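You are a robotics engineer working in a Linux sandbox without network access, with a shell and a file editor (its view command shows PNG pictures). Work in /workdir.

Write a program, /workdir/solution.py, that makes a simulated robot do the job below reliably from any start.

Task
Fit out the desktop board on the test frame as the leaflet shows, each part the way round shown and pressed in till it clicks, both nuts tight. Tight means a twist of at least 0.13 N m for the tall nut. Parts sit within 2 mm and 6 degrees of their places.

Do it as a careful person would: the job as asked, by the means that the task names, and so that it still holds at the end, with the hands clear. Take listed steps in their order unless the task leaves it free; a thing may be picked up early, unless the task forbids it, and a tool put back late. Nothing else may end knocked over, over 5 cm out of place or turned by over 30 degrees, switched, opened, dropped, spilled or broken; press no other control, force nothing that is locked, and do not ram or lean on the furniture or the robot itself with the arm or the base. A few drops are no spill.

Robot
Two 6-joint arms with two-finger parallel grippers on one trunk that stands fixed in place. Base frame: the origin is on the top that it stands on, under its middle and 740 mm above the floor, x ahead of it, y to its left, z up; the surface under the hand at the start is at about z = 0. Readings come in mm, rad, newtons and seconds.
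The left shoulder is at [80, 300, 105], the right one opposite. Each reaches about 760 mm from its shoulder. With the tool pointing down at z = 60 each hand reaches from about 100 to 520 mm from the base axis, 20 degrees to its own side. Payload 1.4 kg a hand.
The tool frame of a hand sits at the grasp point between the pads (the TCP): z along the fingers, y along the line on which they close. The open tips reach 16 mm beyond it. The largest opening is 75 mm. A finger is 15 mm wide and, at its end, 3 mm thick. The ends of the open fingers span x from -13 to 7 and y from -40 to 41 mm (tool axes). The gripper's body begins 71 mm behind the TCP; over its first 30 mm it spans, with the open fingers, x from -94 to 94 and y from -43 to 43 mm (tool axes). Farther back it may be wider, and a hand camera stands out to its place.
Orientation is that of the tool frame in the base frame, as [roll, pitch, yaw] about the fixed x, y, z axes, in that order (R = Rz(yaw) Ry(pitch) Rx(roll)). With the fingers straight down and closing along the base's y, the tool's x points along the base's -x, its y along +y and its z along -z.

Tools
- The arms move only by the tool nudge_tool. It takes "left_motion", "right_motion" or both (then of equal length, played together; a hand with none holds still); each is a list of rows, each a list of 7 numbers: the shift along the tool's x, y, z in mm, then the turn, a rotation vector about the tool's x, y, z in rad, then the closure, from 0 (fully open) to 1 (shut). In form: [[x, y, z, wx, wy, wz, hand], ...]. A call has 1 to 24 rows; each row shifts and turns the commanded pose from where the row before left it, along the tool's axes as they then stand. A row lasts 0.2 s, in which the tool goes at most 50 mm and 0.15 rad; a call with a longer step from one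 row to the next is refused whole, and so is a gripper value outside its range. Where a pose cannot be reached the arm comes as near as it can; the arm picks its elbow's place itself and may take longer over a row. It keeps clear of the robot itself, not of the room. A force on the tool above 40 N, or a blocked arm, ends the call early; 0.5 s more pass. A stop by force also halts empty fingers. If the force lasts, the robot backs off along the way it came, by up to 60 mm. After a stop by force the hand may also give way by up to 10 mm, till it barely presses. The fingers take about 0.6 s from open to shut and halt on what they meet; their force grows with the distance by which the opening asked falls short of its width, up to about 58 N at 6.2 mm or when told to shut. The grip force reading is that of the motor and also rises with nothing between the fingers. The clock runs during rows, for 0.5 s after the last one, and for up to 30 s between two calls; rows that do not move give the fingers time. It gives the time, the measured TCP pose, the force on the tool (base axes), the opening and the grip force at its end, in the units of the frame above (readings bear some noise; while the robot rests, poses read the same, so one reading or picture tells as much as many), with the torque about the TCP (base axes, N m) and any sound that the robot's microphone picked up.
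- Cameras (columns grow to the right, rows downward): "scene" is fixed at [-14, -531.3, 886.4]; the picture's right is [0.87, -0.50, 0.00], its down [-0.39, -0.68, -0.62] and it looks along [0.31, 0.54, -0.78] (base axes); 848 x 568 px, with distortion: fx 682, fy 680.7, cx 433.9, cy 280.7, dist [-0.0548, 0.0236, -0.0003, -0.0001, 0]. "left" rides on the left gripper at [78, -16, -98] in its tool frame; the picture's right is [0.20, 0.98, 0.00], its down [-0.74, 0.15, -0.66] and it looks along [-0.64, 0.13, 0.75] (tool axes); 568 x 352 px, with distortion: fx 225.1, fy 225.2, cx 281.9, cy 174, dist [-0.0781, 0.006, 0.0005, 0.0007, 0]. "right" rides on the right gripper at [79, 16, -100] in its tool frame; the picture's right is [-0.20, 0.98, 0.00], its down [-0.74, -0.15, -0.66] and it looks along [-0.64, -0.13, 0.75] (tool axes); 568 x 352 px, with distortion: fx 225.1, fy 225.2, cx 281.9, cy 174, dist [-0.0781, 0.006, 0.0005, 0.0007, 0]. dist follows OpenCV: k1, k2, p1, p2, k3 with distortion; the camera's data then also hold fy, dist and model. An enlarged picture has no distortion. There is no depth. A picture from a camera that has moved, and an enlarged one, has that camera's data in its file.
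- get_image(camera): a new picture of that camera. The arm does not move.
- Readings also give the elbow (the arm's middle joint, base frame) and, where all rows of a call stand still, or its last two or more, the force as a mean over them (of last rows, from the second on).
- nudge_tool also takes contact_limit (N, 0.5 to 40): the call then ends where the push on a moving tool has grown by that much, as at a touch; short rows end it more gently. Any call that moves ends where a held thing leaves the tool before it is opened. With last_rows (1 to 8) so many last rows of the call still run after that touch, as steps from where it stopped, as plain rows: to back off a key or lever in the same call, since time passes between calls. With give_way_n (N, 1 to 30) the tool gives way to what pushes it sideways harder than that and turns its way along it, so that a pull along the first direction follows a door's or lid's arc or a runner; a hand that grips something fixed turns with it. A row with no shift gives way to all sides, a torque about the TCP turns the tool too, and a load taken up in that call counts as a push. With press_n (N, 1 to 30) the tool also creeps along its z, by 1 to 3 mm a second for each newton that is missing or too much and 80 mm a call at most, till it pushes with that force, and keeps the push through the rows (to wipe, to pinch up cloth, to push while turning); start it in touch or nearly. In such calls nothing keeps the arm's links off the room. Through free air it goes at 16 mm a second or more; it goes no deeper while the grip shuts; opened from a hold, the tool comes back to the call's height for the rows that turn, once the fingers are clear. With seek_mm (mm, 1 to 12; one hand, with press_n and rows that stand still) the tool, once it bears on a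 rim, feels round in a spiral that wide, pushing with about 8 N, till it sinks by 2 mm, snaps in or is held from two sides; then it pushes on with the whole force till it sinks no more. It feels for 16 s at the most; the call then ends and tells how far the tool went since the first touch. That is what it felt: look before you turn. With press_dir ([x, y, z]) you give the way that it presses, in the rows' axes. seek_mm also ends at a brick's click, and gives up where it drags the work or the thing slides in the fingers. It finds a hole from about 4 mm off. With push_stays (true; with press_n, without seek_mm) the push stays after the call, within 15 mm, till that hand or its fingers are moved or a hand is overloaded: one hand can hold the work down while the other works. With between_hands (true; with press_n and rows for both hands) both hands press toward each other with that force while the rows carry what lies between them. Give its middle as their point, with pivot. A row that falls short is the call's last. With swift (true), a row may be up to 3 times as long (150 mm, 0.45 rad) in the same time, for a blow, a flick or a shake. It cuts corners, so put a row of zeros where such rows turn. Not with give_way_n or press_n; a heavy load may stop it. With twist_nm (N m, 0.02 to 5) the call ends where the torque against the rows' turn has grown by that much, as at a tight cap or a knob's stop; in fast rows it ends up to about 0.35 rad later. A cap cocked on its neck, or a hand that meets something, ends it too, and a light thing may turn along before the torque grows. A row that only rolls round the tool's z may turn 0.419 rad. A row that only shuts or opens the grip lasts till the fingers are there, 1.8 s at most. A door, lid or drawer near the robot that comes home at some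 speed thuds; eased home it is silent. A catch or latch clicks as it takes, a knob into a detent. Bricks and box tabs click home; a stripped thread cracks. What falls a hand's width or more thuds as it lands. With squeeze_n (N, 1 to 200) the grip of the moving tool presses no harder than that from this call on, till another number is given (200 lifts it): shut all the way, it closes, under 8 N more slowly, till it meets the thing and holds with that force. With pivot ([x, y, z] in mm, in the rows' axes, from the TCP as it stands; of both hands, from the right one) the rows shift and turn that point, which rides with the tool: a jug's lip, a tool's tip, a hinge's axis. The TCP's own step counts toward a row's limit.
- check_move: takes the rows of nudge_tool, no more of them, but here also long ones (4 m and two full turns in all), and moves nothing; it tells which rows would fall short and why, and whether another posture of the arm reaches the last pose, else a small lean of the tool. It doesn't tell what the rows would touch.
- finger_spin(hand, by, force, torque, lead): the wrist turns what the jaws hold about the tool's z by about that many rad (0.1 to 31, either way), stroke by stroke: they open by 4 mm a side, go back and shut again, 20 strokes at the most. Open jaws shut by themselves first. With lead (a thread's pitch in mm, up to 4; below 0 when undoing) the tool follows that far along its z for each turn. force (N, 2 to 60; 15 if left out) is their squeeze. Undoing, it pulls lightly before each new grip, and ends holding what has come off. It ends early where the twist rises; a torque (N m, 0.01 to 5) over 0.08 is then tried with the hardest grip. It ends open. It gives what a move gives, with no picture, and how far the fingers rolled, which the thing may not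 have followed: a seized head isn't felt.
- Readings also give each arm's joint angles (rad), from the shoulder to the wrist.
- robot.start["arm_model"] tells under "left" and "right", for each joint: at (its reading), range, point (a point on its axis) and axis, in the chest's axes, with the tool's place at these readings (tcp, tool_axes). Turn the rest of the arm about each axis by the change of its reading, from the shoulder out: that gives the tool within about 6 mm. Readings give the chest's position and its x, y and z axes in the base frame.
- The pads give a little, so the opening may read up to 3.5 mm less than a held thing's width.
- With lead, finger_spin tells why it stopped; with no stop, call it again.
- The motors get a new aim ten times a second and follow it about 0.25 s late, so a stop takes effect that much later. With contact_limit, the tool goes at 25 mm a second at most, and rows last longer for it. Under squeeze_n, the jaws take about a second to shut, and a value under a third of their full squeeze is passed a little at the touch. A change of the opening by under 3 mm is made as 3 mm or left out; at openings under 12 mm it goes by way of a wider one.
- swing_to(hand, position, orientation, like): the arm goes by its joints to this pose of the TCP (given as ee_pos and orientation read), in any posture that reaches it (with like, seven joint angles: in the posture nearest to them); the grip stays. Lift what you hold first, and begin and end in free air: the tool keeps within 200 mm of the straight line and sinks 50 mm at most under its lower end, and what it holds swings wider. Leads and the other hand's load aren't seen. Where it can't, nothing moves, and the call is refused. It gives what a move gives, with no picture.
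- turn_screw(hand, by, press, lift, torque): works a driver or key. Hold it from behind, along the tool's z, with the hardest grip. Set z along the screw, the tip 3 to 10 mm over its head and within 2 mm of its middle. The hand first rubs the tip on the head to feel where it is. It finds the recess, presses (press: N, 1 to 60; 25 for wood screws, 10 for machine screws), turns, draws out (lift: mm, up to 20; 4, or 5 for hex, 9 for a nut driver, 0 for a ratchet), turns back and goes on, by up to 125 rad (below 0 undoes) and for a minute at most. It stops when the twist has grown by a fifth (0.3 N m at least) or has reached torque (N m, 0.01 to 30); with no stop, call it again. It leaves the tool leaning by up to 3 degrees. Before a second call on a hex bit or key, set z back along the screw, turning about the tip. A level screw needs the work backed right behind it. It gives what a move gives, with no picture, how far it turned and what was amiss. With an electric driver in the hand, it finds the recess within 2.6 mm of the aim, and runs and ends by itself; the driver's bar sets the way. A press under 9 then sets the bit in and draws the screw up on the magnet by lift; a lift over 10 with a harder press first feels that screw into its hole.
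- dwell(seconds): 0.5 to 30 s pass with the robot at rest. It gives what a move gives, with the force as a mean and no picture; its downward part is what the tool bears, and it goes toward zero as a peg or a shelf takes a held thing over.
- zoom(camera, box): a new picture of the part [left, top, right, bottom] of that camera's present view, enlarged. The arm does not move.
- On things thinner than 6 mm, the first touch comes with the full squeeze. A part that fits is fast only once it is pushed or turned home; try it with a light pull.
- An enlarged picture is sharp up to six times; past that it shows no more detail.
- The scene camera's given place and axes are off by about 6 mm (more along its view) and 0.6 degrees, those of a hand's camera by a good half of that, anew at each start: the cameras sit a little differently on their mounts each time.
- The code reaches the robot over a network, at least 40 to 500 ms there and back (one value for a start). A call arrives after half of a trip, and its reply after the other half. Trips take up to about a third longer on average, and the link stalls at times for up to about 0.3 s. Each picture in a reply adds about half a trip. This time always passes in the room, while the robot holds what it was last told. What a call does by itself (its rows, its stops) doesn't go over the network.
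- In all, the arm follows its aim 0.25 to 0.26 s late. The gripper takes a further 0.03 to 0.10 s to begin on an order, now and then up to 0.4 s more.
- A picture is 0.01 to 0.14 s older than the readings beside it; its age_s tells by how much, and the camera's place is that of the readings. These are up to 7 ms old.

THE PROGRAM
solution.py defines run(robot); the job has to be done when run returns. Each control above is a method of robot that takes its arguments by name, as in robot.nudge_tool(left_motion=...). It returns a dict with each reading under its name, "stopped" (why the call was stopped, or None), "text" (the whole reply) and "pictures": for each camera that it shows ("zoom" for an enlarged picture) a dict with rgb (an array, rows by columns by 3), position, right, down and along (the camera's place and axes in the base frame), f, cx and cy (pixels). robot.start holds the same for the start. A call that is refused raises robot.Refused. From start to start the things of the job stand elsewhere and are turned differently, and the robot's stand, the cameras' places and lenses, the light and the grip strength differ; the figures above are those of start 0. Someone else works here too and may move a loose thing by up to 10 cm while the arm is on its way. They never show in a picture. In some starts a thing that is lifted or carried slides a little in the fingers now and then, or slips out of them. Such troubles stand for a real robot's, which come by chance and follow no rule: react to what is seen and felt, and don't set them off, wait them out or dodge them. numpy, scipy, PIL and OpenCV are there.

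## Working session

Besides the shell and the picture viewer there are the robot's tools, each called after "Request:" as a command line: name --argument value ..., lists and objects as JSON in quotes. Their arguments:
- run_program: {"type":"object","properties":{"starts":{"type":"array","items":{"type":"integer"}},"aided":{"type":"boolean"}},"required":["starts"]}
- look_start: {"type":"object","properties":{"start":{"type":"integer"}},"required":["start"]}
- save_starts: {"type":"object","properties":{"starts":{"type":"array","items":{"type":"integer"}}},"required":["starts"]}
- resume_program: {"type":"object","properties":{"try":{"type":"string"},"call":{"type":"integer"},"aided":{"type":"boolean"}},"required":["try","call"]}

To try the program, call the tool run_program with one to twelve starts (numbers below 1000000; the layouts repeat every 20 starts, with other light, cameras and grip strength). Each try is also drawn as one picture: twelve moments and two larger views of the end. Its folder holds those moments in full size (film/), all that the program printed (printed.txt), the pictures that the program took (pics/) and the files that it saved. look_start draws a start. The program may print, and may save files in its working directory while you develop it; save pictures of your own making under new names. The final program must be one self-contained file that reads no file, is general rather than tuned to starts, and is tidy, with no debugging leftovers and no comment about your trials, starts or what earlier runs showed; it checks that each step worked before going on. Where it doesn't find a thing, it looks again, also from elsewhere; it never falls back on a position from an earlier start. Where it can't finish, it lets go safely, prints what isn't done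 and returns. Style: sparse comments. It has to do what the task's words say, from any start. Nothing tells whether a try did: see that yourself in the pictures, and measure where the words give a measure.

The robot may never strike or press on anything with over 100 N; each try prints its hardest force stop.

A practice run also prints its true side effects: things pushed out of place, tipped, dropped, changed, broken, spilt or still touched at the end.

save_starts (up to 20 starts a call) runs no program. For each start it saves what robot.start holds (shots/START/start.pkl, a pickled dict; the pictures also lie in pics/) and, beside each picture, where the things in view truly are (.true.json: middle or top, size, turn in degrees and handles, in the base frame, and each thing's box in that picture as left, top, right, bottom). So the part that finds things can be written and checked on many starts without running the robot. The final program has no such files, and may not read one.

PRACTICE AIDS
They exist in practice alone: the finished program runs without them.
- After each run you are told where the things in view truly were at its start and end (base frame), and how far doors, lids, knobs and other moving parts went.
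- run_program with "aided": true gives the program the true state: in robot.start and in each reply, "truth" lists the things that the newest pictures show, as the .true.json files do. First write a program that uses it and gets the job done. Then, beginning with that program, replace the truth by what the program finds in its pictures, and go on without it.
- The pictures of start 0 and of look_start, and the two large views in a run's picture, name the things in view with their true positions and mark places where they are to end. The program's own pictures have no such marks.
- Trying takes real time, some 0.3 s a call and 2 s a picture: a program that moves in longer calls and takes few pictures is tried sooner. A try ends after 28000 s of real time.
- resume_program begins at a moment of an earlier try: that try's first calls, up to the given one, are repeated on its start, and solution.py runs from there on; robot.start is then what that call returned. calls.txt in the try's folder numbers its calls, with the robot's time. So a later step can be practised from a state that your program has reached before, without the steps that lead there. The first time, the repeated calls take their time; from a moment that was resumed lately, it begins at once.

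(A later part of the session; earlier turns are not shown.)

```bash
cd /workdir; cat src/l_job.py src/k_fit.py
```

```text
# ---------------------------------------------------------------- the job

ATTEMPTS = 8
BENCH_AREA, WIDE_AREA = np.array([(-240, -460), (160, 460)]), np.array([(-290, -540), (210, 540)])
WIDE_LOOKS = ((-190, 0, 280, (0.2, 0.2, 1), 0), (90, 120, 280, (-0.3, 0, 1), 0), (70, 330, 280, (-0.3, 0, 1), 0),
              (-60, 480, 280, (0, 0, 1), 0), (-210, 170, 260, (0.3, 0, 1), 0))


class Job(Fitter):
    """Finds the parts and fits them in the leaflet's order."""

    def __init__(self, robot):
        super().__init__(robot)
        self.things, self.first_views = [kind() for kind in KINDS], None
        for k, part in enumerate(self.things):
            part.seat = shift(part.seats[KINDS[:k].count(type(part))])

    def spot(self, parts, views, area):
        """Notes the likeliest places of parts that the views show, the big ones first."""
        relief, before = Relief(views, *area), self.first_views and Relief(self.first_views, *area)
        allowed = np.float32(bool(before) | (ground(relief.P[..., 0], relief.P[..., 1]) < 0))
        self.first_views = self.first_views or views
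        for part in parts:
            part.T = None
        for part in sorted(parts, key=lambda part: -np.prod(part.shape.high - part.shape.low)):
            part.guesses = []
            for fit in search(part, relief, before, self.around(part), allowed):
                if fit.quality > 0.25 and all(np.any(gap(fit.T, T) > np.array([8, 0.5])) for T in part.guesses):
                    part.guesses.append(fit.T)
            part.T, *part.guesses = part.guesses[:4] or [None]
            part.lost = False

    def look_near(self, part):
        """Searches around the place where a part was last."""
        if part.T is not None:
            p = part.T[:3, 3]
            arm = self.nearer_arm(p)
            self.park(arm.other)
            looks = [(p[0] + 45 * u, 45 * v - arm.side * p[1], 260, (u / 4, v / 4, 1), 0.6 * u * v) for u, v in CORNERS]
            self.spot([part], self.survey(arm, looks), np.clip(p[:2] + [[-170], [170]], *WIDE_AREA))

    def look_everywhere(self, _):
        views = []
        for arm in self.arms:
            self.park(arm.other)
            views += self.survey(arm, BOARD_LOOKS + AREA_LOOKS + WIDE_LOOKS)
        self.spot([part for part in self.things if not (part.planted or part.holder)], views, WIDE_AREA)

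    def look_under(self, part):
        """Moves the lying card that is likeliest to hide a part, and searches where it lay."""
        cards = [card for card in self.things if card.shape.radius > max(part.shape.radius, 35) and card.T is not None
                 and abs(card.T[2, 2]) < 0.7 and card.source is None and not card.planted]
        if cards:
            card = min(cards, key=lambda c: part.T is not None and clearance(part.outline(), [(c.shape, c.T)], 900))
            if self.confirm(card, DOUBTFUL) and self.move_aside(card):
                part.T = card.source @ shift(card.shape.centre)
                self.look_near(part)

    def confirm(self, part, enough):
        """Looks closely at the part's likeliest places, till it is seen at one."""
        best = 0.0, part.T, None
        for T in [part.T] * (part.T is not None and not part.lost) + part.guesses:
            if best[0] < SURE and clearance(app(T, part.shape.centre)[None], self.loose(part), 1) > -1:
                part.T, part.lost = T, False
                with suppress(Trouble):
                    fit = self.inspect(part)
                    best = max(best, (fit.trust, settled(part, rigid(fit.T)), fit.spread), key=lambda found: found[0])
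        part.guesses, part.lost = [], best[0] < enough
        _, part.T, part.spread = best
        return not part.lost

    def locate(self, part):
        """Searches ever more widely for a part, and is content with an ever less certain sight of it."""
        if self.confirm(part, SURE):
            return
        for look, enough in ((self.look_near, 0.62), (self.look_everywhere, DOUBTFUL), (self.look_under, DOUBTFUL),
                             (self.look_under, DOUBTFUL)):
            look(part)
            if self.confirm(part, enough):
                return
        raise Trouble(f"the {part.name} is not to be found")

    def neighbours(self, part):
        """The loose parts that lie on a part, and those that lie near it."""
        P, others = app(part.T, part.shape.cloud(part.shape.radius / 6)), []
        for other in self.things:
            if other.T is not None and not (other is part or other.done or other.lost):
                others.append((clearance(P, [(other.shape, other.T)], 40), other))
        near = [other for room, other in sorted(others, key=lambda other: other[0]) if room < 40]
        above = pose(DOWN, P.mean(0) + 2000 * EZ)
        return [o for o in near if self.hidden(above, P, [(o.shape, o.T)]) > 0.06], near

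    def move_aside(self, part, lenient=False):
        """Lays a part somewhere handier, if any grip on it is to be had."""
        options = [(cost, arm, grip) for arm in self.arms
                   for cost, grip in self.options(arm, part, part.T, part.grips, False, 8, lenient)]
        part.source = part.T
        for _, arm, grip in sorted(options, key=lambda option: option[0]):
            if next(self.lodgings(arm, part, grip), None) is not None:
                self.pick(part, arm, grip)
                self.lay_down(part)
                return True
        return False

    def fetch(self, part):
        """Picks a part up; what is in the way of that is moved first."""
        for _ in range(4):
            over, near = self.neighbours(part)
            chain = None if over else self.plan(part, part.T)
            if chain:
                return self.pick(part, *chain[0])
            if over or not self.move_aside(part):
                moved = any(self.confirm(other, DOUBTFUL) and self.move_aside(other) for other in over + near)
                if not (moved or self.move_aside(part, True)):
                    break
            self.locate(part)
        raise Trouble(f"no hand can pick the {part.name} up")

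    def bring(self, part):
        """Passes a held part on till it is held for fitting, and sets it into its socket."""
        for _ in range(6):
            chain = self.plan(part)
            if not chain or len(chain) == 1:
                break
            self.hand_over(part, chain[1][1])
        if not chain or len(chain) > 1:
            self.lay_down(part)
            raise Trouble(f"the {part.name} has to be gripped anew")
        self.hover(part)
        self.insert(part)
        if part.first_push and not part.clicks:
            self.push(part, part.holder, part.first_push)
        self.let_go(part)

    def height(self, part):
        """How far a part in its socket stands above its seat."""
        aside, above, lean = self.watch(part, 2.5)
        if not (part.entered() or part.clicks and aside < 2.2 and lean < 0.14):
            raise Trouble(f"the {part.name} is not in its socket")
        return above

    def drive_home(self, part):
        """Presses a part that stands in its socket till it has clicked and is seen to be down."""
        holds = part.holds or [None]
        for k in range(4 * len(holds)):
            if self.height(part) < (1.3 if k < len(holds) else 2.2) and (part.clicks or not part.snaps):
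                return
            most = 22 if part.clicks or not part.snaps else 30 if not part.pushes else 40 if part.pushes < 5 else 50
            if grips := holds[part.pushes % len(holds)]:
                self.shove(part, grips, most)
            else:
                self.poke(part, most)
            part.pushes += 1
        if self.height(part) > (2.2 if part.clicks else 0.7):
            raise Trouble(f"the {part.name} does not go home")

    def withdraw(self):
        """Frees the arms after a mishap: an empty hand opens a little and backs out, a full one lifts."""
        for arm in sorted(self.arms, key=lambda arm: bool(arm.load)):
            arm.shunned.append(arm.q)
            with suppress(Trouble):
                if arm.load and arm.load.planted:
                    self.let_go(arm.load)
                elif arm.load:
                    if self.posture(arm).cloud[:, 2].min() < 25:
                        self.line(arm, shift(0, 0, LIFT) @ arm.tool, 6)
                else:
                    if arm.closure == 1:
                        self.jaws(arm, min(arm.opening + 10, OPEN))
                    posture = self.posture(arm)
                    if min(posture.room(self.scene(), 15), posture.apart(self.posture(arm.other), 15)) < 15:
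                        self.line(arm, arm.tool @ shift(0, 0, -STANDOFF), 6)

    def attempt(self, part):
        for arm in self.arms:
            if arm.load:
                self.check_hold(arm.load)
            if arm.load not in (None, part):
                self.lay_down(arm.load)
        if not (part.holder or part.planted and self.stands(part)):
            part.planted = False
            self.locate(part)
            part.planted = part.entered() and self.stands(part)
            if not part.planted:
                part.clicks = 0
                self.fetch(part)
        if part.holder:
            self.bring(part)
        if isinstance(part, Nut):
            self.tighten(part)
        else:
            self.drive_home(part)

    def fit(self, part):
        self.current, self.left.shunned, self.right.shunned = part, [], []
        if isinstance(part, Fan):
            cooler = next(thing for thing in self.things if isinstance(thing, Cooler))
            with suppress(Trouble):
                self.stands(cooler)
            part.seat = shift(*cooler.T[:2, 3], part.seat[2, 3])
        for _ in range(ATTEMPTS):
            try:
                self.attempt(part)
                part.done = True
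                return
            except (Trouble, ValueError) as trouble:
                print(f"{part.name}: {trouble}")
                self.withdraw()
        raise Trouble(f"the {part.name} could not be fitted")

    def work(self):
        self.spot(self.things, self.calibrate(), BENCH_AREA)
        for part in self.things:
            self.fit(part)

    def clear_hands(self):
        self.withdraw()
        for arm in self.arms:
            with suppress(Trouble):
                if arm.load:
                    self.lay_down(arm.load)
        for arm in self.arms * 2:
            with suppress(Trouble):
                self.park(arm)


def run(robot):
    job = Job(robot)
    try:
        job.work()
    except Trouble as trouble:
        print(f"Stopped: {trouble}.")
    job.clear_hands()
    undone = [part.name for part in job.things if not part.done]
    print("Not done: " + ", ".join(undone) + "." if undone else "The board is fitted out.")


# ---------------------------------------------------------------- fitting parts

# A row's turn of a nut, how far the thread takes it in that turn, and the twist that counts as tight.
STROKE, LEAD, TIGHT = 0.143, 0.016, 0.25


class Fitter(Handler):
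    """Brings held parts into their sockets, presses them home and tightens the nuts."""
    eyes = ()

    @staticmethod
    def foot(part):
        """Points around the part's foot, from its socket's rim up to where it hovers."""
        P = part.shape.cloud(part.shape.radius / 3)
        P = P[P[:, 2] < 9] * [1, 1, 0]
        return np.vstack([app(part.above(height), P) for height in (part.entry, part.entry + 10)])

    def watch(self, part, blur=1.2):
        """Measures a part at its socket."""
        part.spread = widen(part.spread, 0.3 * blur, 0.008 * blur)
        points = [np.vstack([part.outline(), self.foot(part)]), self.foot(part)]
        if not any(self.sight(part, self.eyes, points, [30, 5], b).good for b in (blur, 4)):
            raise Trouble(f"the {part.name} is not seen at its socket")
        return part.offset()

    def second_eye(self, arm, part):
        """Brings the other hand's camera to where it sees the socket from another side."""
        own, self.eyes = unit((arm.tool @ arm.eye)[:3, 3] - part.seat[:3, 3]), [arm]
        later = arm.joints(part.above(part.drop) @ part.grip.G) if part.holder else None
        with suppress(Trouble):
            self.aim(arm.other, part, self.foot(part),
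                     lambda ways, q: 3 * (ways @ own) ** 2 + 3 * (ways[:, 2] - 0.45) ** 2, later)
            self.eyes = self.arms

    def stands(self, part):
        """Whether fresh looks from two sides show a part in its socket."""
        arm = self.nearer_arm(part.seat[:3, 3])
        self.park(arm.other)
        self.aim(arm, part, part.outline(), lambda ways, q: 4 * (ways[:, 2] - 0.75) ** 2)
        self.second_eye(arm, part)
        with suppress(Trouble):
            self.watch(part, 2.5)
            return part.entered()
        return False

    def fit_for_socket(self, part):
        """The best grip, as seen from the seat, that a held part's present one amounts to."""
        for _, grip in self.endings(part):
            return grip
        raise Trouble(f"the {part.name} has shifted in the fingers")

    def hover(self, part):
        """Carries the part over its socket."""
        arm, grip = part.holder, self.fit_for_socket(part)
        part.grip, part.in_hand = grip, inv(grip.G)
        part.spread = widen(np.zeros((6, 6)), 1.0, 0.03)
        self.park(arm.other)
        self.travel(arm, arm.joints(part.above(part.entry + 24) @ grip.G))
        self.check_hold(part)
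        self.fit_for_socket(part)
        part.spread = widen(part.spread, 1.5, 0.03)
        self.second_eye(arm, part)

    def steer(self, part, height):
        """Lines a held part up with its socket, at a height over its seat."""
        arm = part.holder
        for k in range(9):
            aside, above, lean = self.watch(part, 1.2 if k > 1 else 2.5)
            if aside < 0.55 + 0.1 * k and lean < 0.02 + 0.003 * k and abs(above - height) < 2.5:
                return
            if not k:
                self.fit_for_socket(part)
            T = part.above(height) @ part.grip.G
            if k > 1 and aside < 2.5:
                T[:2, 3] -= 0.45 * (part.seat - part.T)[:2, 3]
            self.descend(arm, T)
        raise Trouble(f"the {part.name} does not line up with its socket")

    def insert(self, part):
        arm = part.holder
        for k in range(4):
            self.steer(part, part.entry + 3)
            if part.drop:
                self.line(arm, shift(0, 0, part.drop - 0.5 - part.offset()[1]) @ arm.tool, 1)
            elif k % 2:
                self.press(arm, 9, 8, seek_mm=2.5)
            else:
                self.press(arm, 6, 6 + int(part.entry / 2))
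            if part.clicks:
                part.T, part.planted = part.seat, True
                return
            aside, above, _ = self.watch(part, 2.5)
            part.planted = part.entered() or bool(part.drop) and aside < 1 and above < part.entry + 0.6
            if part.planted:
                return
            self.line(arm, shift(0, 0, max(part.entry + 6 - above, 4)) @ arm.tool, 2)
        raise Trouble(f"the {part.name} does not enter its socket")

    def push(self, part, arm, most):
        """Presses ever harder till the part clicks, and takes the push off again."""
        clicks = part.clicks
        for force in 14, 22, 30:
            if force <= most and part.clicks == clicks:
                self.press(arm, force, 8)
        with suppress(Trouble):
            for _ in range(most - 30):
                if part.clicks != clicks or norm(arm.force) > most - 4:
                    break
                self.line(arm, shift(0, 0, -1.5 if most <= 40 else -7) @ arm.tool, 0.6 if most <= 40 else 4)
        self.press(arm, 1, 6)

    def shove(self, part, grips, most):
        """Takes hold of a part that stands in its socket, and pushes it down."""
        options = [(cost, arm, grip) for arm in self.arms
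                   for cost, grip in self.options(arm, part, part.T, grips, True, 4)]
        if not options:
            raise Trouble(f"no hand can take hold of the {part.name}")
        _, arm, grip = min(options, key=lambda option: option[0])
        self.grasp(part, arm, grip)
        self.push(part, arm, most)
        self.let_go(part)
        self.eyes = [arm]

    def fingertips(self, part, spot):
        """The arm and the pose for pressing on a spot with shut fingers."""
        leans = [rx(a) @ ry(b) for a, b in itertools.product(np.arange(-4, 5) * 0.13, repeat=2)]
        R = (np.array(leans)[:, None] @ rz(np.arange(12) * PI / 6) @ ry(PI)).reshape(-1, 3, 3)
        T = pose(R, spot) @ shift(-0.7, 0, -TIP)
        q = np.array([arm.joints(T) for arm in self.arms])
        cost = 8 * (1 - R[:, 2, 2] ** 2) + [arm.strain(j) + 0.1 * abs(j[:, 5]) for arm, j in zip(self.arms, q)]
        for k in np.argsort(cost, None)[:200]:
            i, j = divmod(k, len(T))
            if cost[i, j] < np.inf and Posture(self.arms[i], q[i, j], 0).room(self.scene(part), 3) > 2:
                return self.arms[i], T[j]
        raise Trouble(f"no fingertip can press the {part.name}")

    def poke(self, part, most):
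        """Presses on the middle of a part's top."""
        spot = part.shape.high[2] * EZ
        arm, T = self.fingertips(part, app(part.T, spot))
        self.park(arm.other)
        self.jaws(arm, 0)
        self.travel(arm, arm.joints(shift(0, 0, 20) @ T))
        self.eyes = [arm]
        for height in 8, 1:
            self.watch(part, 2)
            self.line(arm, pose(T[:3, :3], app(part.T, spot) + height * EZ) @ shift(-0.7, 0, -TIP), 2)
        self.push(part, arm, most)
        self.line(arm, shift(0, 0, 30) @ arm.tool, 6)
        self.second_eye(arm, part)

    def sweep(self, part):
        """An arm, and the tool's poses in a nut's frame for the longest clockwise stroke it can make."""
        G = pose(rz(-STROKE * np.arange(44)) @ ry(PI), 33 * EZ) @ shift(1, 0, -TIP)
        scene, costs = self.scene(part), []
        for arm in self.arms:
            Q = arm.joints(part.seat @ G)
            costs.append([cost if cost < np.inf and Posture(arm, q, 28).room(scene, 2) > 1 else np.inf
                          for q, cost in zip(Q, arm.strain(Q))])
        for length in 25, 19, 13, 8:
            strokes = (np.arange(len(G))[:, None] + np.arange(length)) % len(G)
            total = np.array(costs)[:, strokes].sum(-1)
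            i, k = np.unravel_index(total.argmin(), total.shape)
            if total[i, k] < np.inf:
                return self.arms[i], G[strokes[k]]
        raise Trouble("no hand can turn the nut")

    def tighten(self, part):
        """Runs a nut down stroke by stroke, till it twice withstands a firm twist."""
        arm, G = self.sweep(part)
        self.park(arm.other)
        self.jaws(arm, 28)
        self.travel(arm, arm.joints(shift(0, 0, STANDOFF) @ part.above(part.offset()[1]) @ G[0]))
        self.eyes, stops = [arm], 0
        to_go = self.watch(part, 2.5)[1]
        self.line(arm, part.above(to_go + 10) @ G[0], 4)
        for _ in range(700 // len(G)):
            height = self.watch(part, 1.5)[1]
            if stops == 2 or not part.entered():
                break
            self.line(arm, part.above(height) @ G[0], 2)
            self.jaws(arm, 0, squeeze_n=200 if min(height, to_go) < 1.2 else 15)
            if not 13 < arm.opening < 20:
                raise Trouble("the nut is not between the fingers")
            poses = [part.above(height - 0.3 - LEAD * k) @ T for k, T in enumerate(G)]
            resisted = "torque" in str(self.follow(arm, poses[1:], twist_nm=TIGHT)["stopped"])
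            reached = int(np.argmin([gap(arm.tool, T)[1] for T in poses]))
            to_go -= LEAD * reached
            if not resisted or height > 1.5:
                stops = 0
            elif not stops or reached * STROKE < 1.2:
                stops += 1
            self.jaws(arm, 28)
            self.follow(arm, [shift(0, 0, min(1 + k, 4)) @ T for k, T in enumerate(poses[reached::-1][:24])])
        self.line(arm, shift(0, 0, STANDOFF) @ arm.tool, 6)
        if stops < 2 or height > 1.5 or not part.entered():
            raise Trouble("the nut does not come tight")
```

```bash
cd /workdir; cat src/f_arm.py src/g_rig.py
```

```text
# ---------------------------------------------------------------- arms

JOINT_LOW = np.array([-2.58, -1.535, 0.035, -1.535, 0.035, -2.059])
JOINT_HIGH = np.array([3.019, 2.059, 3.054, 1.535, 3.106, 2.059])
UPPER, FORE, BEND, WRIST, TCP = 264.0, np.hypot(60, 245), np.arctan2(60, 245), 74.0, np.array([44, 0, 166.35])
OPEN = 75.0
# Spreads of the arm's errors: joint offsets, base pose, camera mount, and the sag of four joints.
ERROR_SPREAD = np.r_[[0.025] * 5, 0.04, 20, 20, 4, 0.008, 0.012, 0.05, [0.5] * 3, [0.004] * 3, 8e-4, 12e-4, 4e-3, 5e-3]
SAG = np.array([10e-4, 18e-4, 7e-3, 12e-3])


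def chain(side, q):
    """Shoulder, elbow, the two wrist joints and the tool's pose, in the base frame."""
    R = rz(side * q[..., 0])
    shoulder = np.array([60, -300 * side, 105]) + 20 * R[..., 0]
    elbow = shoulder + UPPER * (R @ ry(q[..., 1]))[..., 2]
    wrist = elbow + FORE * (R @ ry(q[..., 1] + q[..., 2] - BEND))[..., 2]
    R = R @ ry(q[..., 1] + q[..., 2] + q[..., 3])
    flange = wrist + WRIST * R[..., 2]
    R = R @ rx(side * (q[..., 4] - PI / 2)) @ rz(side * q[..., 5])
    return shoulder, elbow, wrist, flange, pose(R, flange + R @ TCP)


def inverse(side, T):
    """The joint angles for tool poses in the base frame; NaN where they are too far."""
    R = T[..., :3, :3]
    w = T[..., :3, 3] - R @ TCP - [60, -300 * side, 105]
    yaw = np.arctan2(w[..., 1], w[..., 0])
    R = rz(-yaw) @ R
    pitch = np.arctan2(R[..., 0, 2], R[..., 2, 2]) % (2 * PI)
    R = ry(-pitch) @ R
    r, z = np.hypot(w[..., 0], w[..., 1]) - 20 - WRIST * np.sin(pitch), w[..., 2] - WRIST * np.cos(pitch)
    k = (r * r + z * z - UPPER ** 2 - FORE ** 2) / (2 * UPPER * FORE)
    bend = np.arccos(np.where(abs(k) < 1, k, np.nan))
    lift = np.arctan2(r, z) - np.arctan2(FORE * np.sin(bend), UPPER + FORE * np.cos(bend))
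    return np.stack([side * yaw, lift, bend + BEND, pitch - lift - bend - BEND,
                     PI / 2 + side * np.arctan2(-R[..., 1, 2], R[..., 2, 2]),
                     side * np.arctan2(-R[..., 0, 1], R[..., 0, 0])], -1)


def gravity(q):
    """The weight's rough torque on joints two to five, in N m."""
    pitch, lean = q[..., 1] + q[..., 2] + q[..., 3], q[..., 4] - PI / 2
    wrist = (0.9 + 0.64 * np.cos(lean)) * np.sin(pitch)
    elbow = wrist + 4.8 * np.sin(q[..., 1] + q[..., 2] - BEND)
    return np.stack([elbow + 7.9 * np.sin(q[..., 1]), elbow, wrist, 0.64 * np.sin(lean) * np.cos(pitch)], -1)


def link_balls(side, q):
    """Centres of balls that cover the links from the shoulder to the wrist, in the base frame."""
    shoulder, elbow, wrist, flange, _ = chain(side, q)
    knee = elbow + rz(side * q[..., 0]) @ ry(q[..., 1] + q[..., 2]) @ [-60, 0, 30]
    motor = rz(side * q[..., 0]) @ ry(q[..., 1] + q[..., 2] + q[..., 3]) @ [-62, 0, 0]
    return np.stack([*np.linspace(shoulder, elbow, 7), *np.linspace(knee, wrist, 7), (wrist + flange + motor) / 2,
                     flange, flange + motor], -2)


def leeway(q):
    """How far the joints are from their ends, and the arm from being stretched or from folding over its shoulder."""
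    room, pitch = np.minimum(q - JOINT_LOW, JOINT_HIGH - q), np.cumsum(q[..., 1:4], -1) - [0, BEND, 0]
    room[..., 0] = np.minimum(room[..., 0], np.sin(pitch) @ [UPPER, FORE, WRIST] / 150)
    room[..., 2] = np.minimum(room[..., 2], (q[..., 2] - BEND - 0.3) / 2)
    room[..., 4] -= 0.25
    return room


def camera_pose(picture):
    u, _, v = np.linalg.svd(np.column_stack([picture["right"], picture["down"], picture["along"]]))
    return pose(u @ v, picture["position"])


class Arm:
    """One arm: its readings, what its camera has taught about their errors, and a fix for the place it is at."""
    fix = HERE

    def __init__(self, name, start):
        self.name, self.side = name, 1 if name == "right" else -1
        self.take(start)
        self.lens = start["pictures"][name]
        self.mount = self.stated_mount = inv(self.reading) @ camera_pose(self.lens)
        self.rough_base = shift(-330, 0, TABLE_Z)
        self.errors, self.sightings, self.shunned = np.zeros(len(ERROR_SPREAD)), [], []
        self.gain = np.ones(3, np.float32)
        self.closure = 0.0
        self.load = self.other = None

    def take(self, reply):
        self.reading = pose(Rotation.from_euler("xyz", reply[self.name + "_orientation"]).as_matrix(),
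                            reply[self.name + "_ee_pos"])
        fine, coarse = inverse(self.side, self.reading), np.delete(np.array(reply[self.name + "_joint angles"], float), 2)
        self.q = fine if np.all(abs(fine - coarse) < 0.1) else coarse
        self.opening = max(float(reply[self.name + "_opening"]), 0.0)
        self.force = np.array(reply.get(self.name + "_mean force", reply[self.name + "_force"]), float)

    def droop(self, q):
        return self.errors[:6] + np.insert((SAG + self.errors[18:]) * gravity(q), [0, 4], 0, -1)

    @property
    def base(self):
        return self.fix @ self.rough_base @ step(self.errors[6:12])

    @property
    def eye(self):
        """The camera in the tool frame."""
        return self.mount @ step(self.errors[12:18])

    @property
    def tool(self):
        return self.tool_at(self.q)

    def tool_at(self, q):
        return self.base @ chain(self.side, q + self.droop(q))[-1]

    def joints(self, T):
        """The readings at which the tool truly stands at T."""
        q = inverse(self.side, inv(self.base) @ T)
        return q - self.droop(q - self.droop(q))

    def balls(self, q):
        return app(self.base, link_balls(self.side, q + self.droop(q)))

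    def strain(self, q, margin=0.04):
        """How awkward postures are, or how like those that gave trouble; infinite where they are out of range."""
        room = leeway(q)
        cost = np.sum(np.maximum(0, 1 - room / 0.3) ** 2 + 4 * np.maximum(0, 1 - room / 0.15) ** 2, -1)
        cost += sum(1.5 * np.exp(-np.sum((q - other) ** 2, -1) / 0.4) for other in self.shunned)
        return np.where(np.all(room > margin, -1), cost, np.inf)

    def learn(self, C, covariance):
        """Refits the errors with one more measured camera pose."""
        self.sightings.append((self.q, C, np.linalg.inv(np.linalg.cholesky(covariance + np.diag(POSE_NOISE ** 2)))))
        Q, seen, white = map(np.array, zip(*self.sightings))

        def misfit(x):
            self.errors = x * ERROR_SPREAD
            D = inv(seen) @ self.tool_at(Q) @ self.eye
            miss = np.c_[D[:, :3, 3], Rotation.from_matrix(D[:, :3, :3]).as_rotvec()]
            miss = (white @ miss[..., None])[..., 0]
            return np.r_[(miss / (1 + np.sum(miss ** 2, 1, keepdims=True) / 20) ** 0.25).ravel(), x]

        return misfit(least_squares(misfit, self.errors / ERROR_SPREAD, max_nfev=30).x)

    def doubt(self):
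        """The covariance of the camera's present pose, in its own axes."""
        best, Q = self.errors, np.array([self.q] + [s[0] for s in self.sightings])
        back, slopes = inv(self.tool_at(Q) @ self.eye), []
        for change in np.diag(ERROR_SPREAD):
            self.errors = best + 1e-3 * change
            D = back @ self.tool_at(Q) @ self.eye
            slopes.append(np.c_[D[:, :3, 3], D[:, 2, 1], D[:, 0, 2], D[:, 1, 0]] / 1e-3)
        self.errors, J = best, np.stack(slopes, -1)
        H = np.eye(len(best)) + sum((s[2] @ j).T @ (s[2] @ j) for s, j in zip(self.sightings, J[1:]))
        return J[0] @ np.linalg.solve(H, J[0].T) + np.diag(POSE_NOISE ** 2)


class Posture:
    """The room that an arm takes at readings q; a load is a shape and its pose in the tool frame.

    The robot keeps clear of itself by its readings, so the arm is also followed as it is read.
    """
    LINK = 42.0
    RADII = LINK + np.repeat([0, 30, 0], [6, 4, 7])

    def __init__(self, arm, q, opening, load=None):
        self.tool, self.balls = arm.tool_at(q), arm.balls(q)
        self.shapes, cloud = [(hand_model(arm.side, round(opening)), self.tool)], hand_cloud(arm.side, opening)
        if load:
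            self.shapes.append((load[0], self.tool @ load[1]))
            cloud = np.vstack([cloud, app(load[1], load[0].cloud(4))])
        self.cloud = app(self.tool, cloud)
        self.true = self.cloud[::3], self.balls
        self.as_read = app(chain(arm.side, q)[-1], cloud[::3]), link_balls(arm.side, q)

    def from_itself(self, reach):
        cloud, balls = self.as_read
        return min(cdist(cloud, balls[:12]).min() - self.LINK - 7, STAND.distance(cloud, reach))

    def from_scene(self, scene, reach):
        return min(clearance(self.cloud, scene, reach), clearance(self.balls[8:], scene, reach + self.LINK) - self.LINK)

    def room(self, scene, reach):
        return min(self.from_itself(reach), self.from_scene(scene, reach))

    def links_apart(self, other):
        return min(min(np.min(cdist(balls, others) - self.RADII - self.RADII[:, None]),
                       np.min(cdist(cloud, others) - self.RADII), np.min(cdist(points, balls) - self.RADII))
                   for (cloud, balls), (points, others) in ((self.true, other.true), (self.as_read, other.as_read))) - 10

    def apart(self, other, reach):
        return min(self.links_apart(other), clearance(self.cloud, other.shapes, reach))


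# ---------------------------------------------------------------- moving and looking

SAFE_Z, MARGIN = 50.0, 10.0
PARKED = np.array([-0.45, 0.05, 1.25, 1.45, PI / 2, 0])


class Trouble(Exception):
    """A step did not work."""


def straight(A, B, stride, turn=0.12):
    n = int(np.max(gap(A, B) / np.array([stride, turn]))) + 1
    return [blend(A, B, (k + 1) / n) for k in range(n)]


def outlooks():
    """Ways from a target to the camera, and camera turns that show it clear of the fingers, ahead or to a side."""
    k = np.arange(150)
    height, around = 1 - 0.85 * k / len(k), 2.4 * k
    ways = np.c_[np.sqrt(1 - height ** 2) * np.cos(around), np.sqrt(1 - height ** 2) * np.sin(around), height]
    local = np.array([rz(roll) @ swing((aside, -0.42, 1), EZ) for aside in (0, -0.6, 0.6)
                      for roll in np.arange(14) * PI / 7])
    return np.repeat(ways, len(local), 0), np.concatenate([swing(EZ, -way) @ local for way in ways])


WAYS, OUTLOOKS = outlooks()


class Rig:
    """The robot's controls, with collision-checked moves."""

    def __init__(self, robot):
        self.robot, self.things, self.chance = robot, [], np.random.default_rng(0)
        self.left, self.right = self.arms = Arm("left", robot.start), Arm("right", robot.start)
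        self.left.other, self.right.other = self.right, self.left
        self.current = None

    def call(self, control, **arguments):
        try:
            reply = getattr(self.robot, control)(**arguments)
        except self.robot.Refused as refusal:
            raise Trouble(f"{control} was refused: {refusal}") from refusal
        if "left_ee_pos" in reply:
            for arm in self.arms:
                arm.take(reply)
        for sound in re.findall("snap|click|pop", str(reply.get("heard"))):
            if self.current:
                self.current.clicks = 0 if sound == "pop" else self.current.clicks + 1
        for arm in self.arms:
            gone = arm.name + "_motion" in arguments and "left the tool" in str(reply.get("stopped"))
            if arm.load and arm.closure == 1 and (gone or arm.opening < arm.load.grip.empty):
                part = self.release(arm)
                part.lost = not part.planted
                raise Trouble(f"the {part.name} has slipped out of the fingers")
        for distance, turn in re.findall(r"short by ([\d.]+) mm and ([\d.]+) rad", reply.get("text", "")):
            if float(distance) > 1.5 or float(turn) > 0.015:
                raise Trouble("an arm cannot go on")
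        return reply

    @staticmethod
    def release(arm):
        part = arm.load
        part.T, part.holder, arm.load = part.T if part.planted else part.now, None, None
        return part

    def loose(self, *but):
        return [(t.shape, t.T) for t in self.things if t.T is not None and not (t.holder or t.lost or t in but)]

    def scene(self, *but):
        return [(FIXTURES, HERE), (TABLE, HERE), (BACKDROP, HERE), (STAND, self.left.base)] + self.loose(*but)

    @staticmethod
    def posture(arm, q=None):
        return Posture(arm, arm.q if q is None else q, arm.opening, arm.load and (arm.load.shape, arm.load.in_hand))

    def play(self, arm, path, **options):
        """Moves through joint readings, one row each."""
        poses = [arm.reading]
        for T in chain(arm.side, np.array(path))[-1]:
            poses += straight(poses[-1], T, 49, 0.148)
        rows = [[*map(float, twist(inv(A) @ B)), arm.closure] for A, B in zip(poses, poses[1:])]
        for i in range(0, len(rows), 24):
            reply = self.call("nudge_tool", **{arm.name + "_motion": rows[i:i + 24]}, **options)
            if reply["stopped"]:
                if options:
                    break
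                raise Trouble(f"the {arm.name} arm was {reply['stopped']}")
        return reply

    def follow(self, arm, poses, **options):
        path = arm.joints(np.array(poses))
        if not np.all((path > JOINT_LOW) & (path < JOINT_HIGH)):
            raise Trouble(f"the {arm.name} arm cannot go straight there")
        return self.play(arm, path, **options)

    def line(self, arm, T, stride=25.0, **options):
        return self.follow(arm, straight(arm.tool, T, stride), **options)

    def descend(self, arm, T):
        """Comes down on T from above, so that the joints' friction leaves the same lag each time."""
        top = shift(0, 0, 8) @ T
        return self.follow(arm, [*straight(arm.tool, top, 6), top, *straight(top, T, 1.5)])

    def press(self, arm, force, rows, **options):
        """Creeps straight down till the hand pushes with a force; the push stays."""
        lower = chain(arm.side, arm.joints(shift(0, 0, -5) @ arm.tool))[-1]
        return self.call("nudge_tool", **{arm.name + "_motion": [[0, 0, 0, 0, 0, 0, arm.closure]] * rows}, press_n=force,
                         press_dir=unit(app(inv(arm.reading), lower[:3, 3])).tolist(), **options)

    def jaws(self, arm, opening, **options):
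        arm.closure = float(np.clip(1 - opening / OPEN, 0, 1))
        return self.call("nudge_tool", **{arm.name + "_motion": [[0, 0, 0, 0, 0, 0, arm.closure]]}, **options)

    @staticmethod
    def divide(arm, corners, stride, turn):
        """Joint readings along a way through corners, in steps of at most stride mm and turn rad."""
        fine = np.vstack([np.linspace(a, b, 40) for a, b in zip(corners, corners[1:])])
        T = chain(arm.side, fine)[-1]
        D = inv(T[:-1]) @ T[1:]
        steps = np.maximum(np.linalg.norm(D[:, :3, 3], axis=1) / stride,
                           Rotation.from_matrix(D[:, :3, :3]).magnitude() / turn)
        along = np.r_[0, np.cumsum(steps)]
        marks = np.linspace(0, along[-1], int(along[-1]) + 2)
        return np.array([np.interp(marks, along, q) for q in fine.T]).T

    def passable(self, arm, goal):
        """A test of postures on a way to the readings goal: the farther from its ends, the more room they need."""
        scene, other, ends = self.scene(), self.posture(arm.other), np.array([arm.q, goal])
        shunned = np.reshape(arm.shunned, (-1, 6))
        berths = np.minimum(0.7 * cdist(ends, shunned).min(0), 0.25)

        def survey(q):
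            posture = self.posture(arm, q)
            return posture.tool, np.array([min(posture.room(scene, MARGIN), posture.apart(other, MARGIN)),
                                           posture.cloud[:, 2].min(), leeway(q).min()])

        def test(q):
            if leeway(q).min() < -0.1 or np.any(np.linalg.norm(shunned - q, axis=1) < berths):
                return False
            tool, rooms = survey(q)
            needs = [at_end - [2, 6, 0.02] + np.max(gap(tool, T) / np.array([10, 0.08])) * np.array([0.6, 3.5, 0.01])
                     for T, at_end in surveys]
            return np.all(rooms >= np.min([*needs, [MARGIN, SAFE_Z, 0.04]], 0))

        surveys = [survey(q) for q in ends]
        return test

    def route(self, arm, goal):
        """Corners of a free way to the readings goal, or None. Two trees of ways grow from its ends till they meet."""
        test, trees, middle = self.passable(arm, goal), ([[arm.q]], [[goal]]), (arm.q + goal) / 2

        def free(a, b):
            path = self.divide(arm, [a, b], 10, 0.08)
            return all(test(path[k]) for k in sorted(range(1, len(path) - 1), key=lambda k: -(k & -k)))

        def vias():
            for by in 40, 80, 140:
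                yield from (arm.joints(shift(0, 0, by) @ arm.tool_at(q)) for q in (middle, goal, arm.q))
                yield from (arm.joints(arm.tool_at(q) @ shift(0, 0, -by)) for q in (goal, arm.q))
            for k in range(500):
                node = trees[k % 2][self.chance.integers(len(trees[k % 2]))][-1]
                centre = node + self.chance.uniform(0, 1) ** 2 * ((middle, PARKED, middle)[k % 3] - node)
                yield centre + self.chance.normal(0, self.chance.uniform(0.05, 0.45), 6)

        def link(tree, via):
            ways = sorted(tree[1:], key=lambda way: norm(way[-1] - via))[:2]
            way = next((way for way in [tree[0], *ways] if free(way[-1], via)), None)
            if way:
                tree.append(way + [via])
            return way

        if free(arm.q, goal):
            return [arm.q, goal]
        for via in vias():
            if np.all(np.isfinite(via)) and test(via):
                there, back = (link(tree, via) for tree in trees)
                if there and back:
                    corners = there + [via] + back[::-1]
                    for k in range(len(corners) - 2, 0, -1):
                        if free(corners[k - 1], corners[k + 1]):
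                            del corners[k]
                    return corners
        return None

    def travel(self, arm, goal, corners=None):
        """Takes an arm to the readings goal; if it is held up, it backs off and shuns that place."""
        if not np.all(np.isfinite(goal)):
            raise Trouble(f"the {arm.name} arm cannot reach there")
        corners = corners or self.route(arm, goal)
        if not corners:
            arm.shunned.append(goal)
            raise Trouble(f"no free way for the {arm.name} arm")
        path, arm.fix = self.divide(arm, corners, 45, 0.14), HERE
        try:
            self.play(arm, path[1:])
        except Trouble:
            arm.shunned += [arm.q, goal]
            if reached := np.linalg.norm(path - arm.q, axis=1).argmin():
                self.play(arm, path[reached - 1::-1][:3])
            raise

    def park(self, arm):
        """Takes an arm out of the other one's way."""
        if np.max(abs(PARKED - arm.q)[:3]) > 0.15:
            self.travel(arm, PARKED)

    def visit(self, arm, points, distances, cost, but=(), later=None):
        """Takes the camera to the best viewpoint with a free way, also clear of the other arm's later readings."""
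        others = [self.posture(arm.other, q) for q in (later, None)]
        for _ in range(4):
            goal = self.viewpoint(arm, points, distances, cost, but, others)
            if corners := self.route(arm, goal):
                return self.travel(arm, goal, corners)
            arm.shunned += [goal] * 2
        raise Trouble(f"the {arm.name} camera finds no way to look")

    def viewpoint(self, arm, points, distances, cost, but, others):
        """Readings from which the camera sees the points, by least cost(directions to the camera, readings)."""
        centre = (points.min(0) + points.max(0)) / 2
        C = np.concatenate([pose(OUTLOOKS, centre + d * WAYS) for d in distances])
        q, ways = arm.joints(C @ inv(arm.eye)), np.tile(WAYS, (len(distances), 1))
        total = arm.strain(q) + cost(ways, q) + 0.15 * np.max(abs(q - arm.q), 1) + 2 * np.sum(ways * C[:, :3, 2], 1)
        total += np.repeat(0.25 * np.arange(len(distances)), len(OUTLOOKS))
        scene, other, best = self.scene(), others[0], (np.inf, None)
        cover, unseen = self.loose(*but) + [(FIXTURES, HERE)] + other.shapes[:1], {}
        order = np.argsort(np.nan_to_num(total, nan=np.inf, posinf=np.inf))[:min(np.isfinite(total).sum(), 4000)]
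        for k in order[self.roughly_free(arm, q[order], other)][:700]:
            if total[k] >= best[0]:
                break
            place = tuple(C[k, :3, 3])
            if place not in unseen:
                unseen[place] = 3 * self.hidden(C[k], points, cover, other.balls)
            if total[k] + unseen[place] < best[0]:
                posture = self.posture(arm, q[k])
                if (posture.cloud[:, 2].min() > 25 and posture.room(scene, 18) >= 18
                        and all(posture.apart(other, 18) >= 18 for other in others)):
                    best = total[k] + unseen[place], k
        if best[1] is None:
            raise Trouble(f"the {arm.name} camera finds no place to look from")
        return q[best[1]]

    @staticmethod
    def roughly_free(arm, q, other):
        """A quick test of many postures against the bench and the other arm."""
        tools, cloud = arm.tool_at(q), hand_cloud(arm.side, arm.opening)
        corners = cloud[np.unique(np.argmax(cloud @ Rotation.random(60, 0).apply(EZ).T, 0))]
        corners = corners @ np.swapaxes(tools[:, :3, :3], 1, 2) + tools[:, None, :3, 3]
        free, hand, links = corners[..., 2].min(1) > 25, cKDTree(other.cloud), cKDTree(other.balls)
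        for P, size in (corners, 0), (arm.balls(q)[:, 6:], Posture.LINK + 5):
            for tree, least in (hand, size + 23), (links, size + Posture.LINK + 23):
                free &= tree.query(P, distance_upper_bound=least)[0].min(1) >= least
        return free

    @staticmethod
    def hidden(C, points, cover, balls=((0, 0, -1e4),)):
        """The share of the points that a camera at C cannot see."""
        camera, P = Camera(C, 225.0), app(inv(C), points)
        behind = camera.cast(camera.pixels(P), cover)[0] < P[:, 2] - 2
        B = app(inv(C), balls)
        t = np.clip(P @ B.T / np.sum(P * P, 1, keepdims=True), 0, 1)
        return np.mean(behind | (np.linalg.norm(t[..., None] * P[:, None] - B, axis=-1).min(1) < Posture.LINK))

    def snap(self, arm, box=None, stand=None):
        """A picture from the arm's camera, of the box if given."""
        if box is None:
            picture = self.call("get_image", camera=arm.name)["pictures"][arm.name]
        else:
            picture = self.call("zoom", camera=arm.name, box=[int(round(b)) for b in box])["pictures"]["zoom"]
        view = View(picture, arm.tool @ arm.eye, arm.gain)
        view.arm, view.stand = arm, stand or view.stand
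        view.own = [(hand_model(arm.side, round(2 * arm.opening) / 2, True), inv(arm.eye))]
        view.others = [(hand_model(arm.other.side, round(arm.other.opening)), arm.other.tool)]
        return view

    def shoot(self, arm, points, spare=8.0, stand=None):
        """A picture enlarged on the points, with spare mm around them."""
        lens, P = arm.lens, app(inv(arm.tool @ arm.eye), points)
        P[:, 2] = np.maximum(P[:, 2], 0.6 * np.hypot(P[:, 0], P[:, 1]))
        K = np.array([[lens["f"], 0, lens["cx"]], [0, lens["f"], lens["cy"]], [0, 0, 1]])
        size = np.array(lens["rgb"].shape[1::-1], float)
        uv = cv2.projectPoints(P, np.zeros(3), np.zeros(3), K, np.array(lens["dist"], float))[0][:, 0]
        pad = spare * lens["f"] / P[:, 2].mean()
        low, high = np.clip(uv.min(0) - pad, 0, size), np.clip(uv.max(0) + pad, 0, size)
        half = size / 2 * np.clip(np.max((high - low) / size), 1 / 6, 0.95)
        centre = np.clip((low + high) / 2, half, size - half)
        return self.snap(arm, [*(centre - half), *(centre + half)], stand)
```

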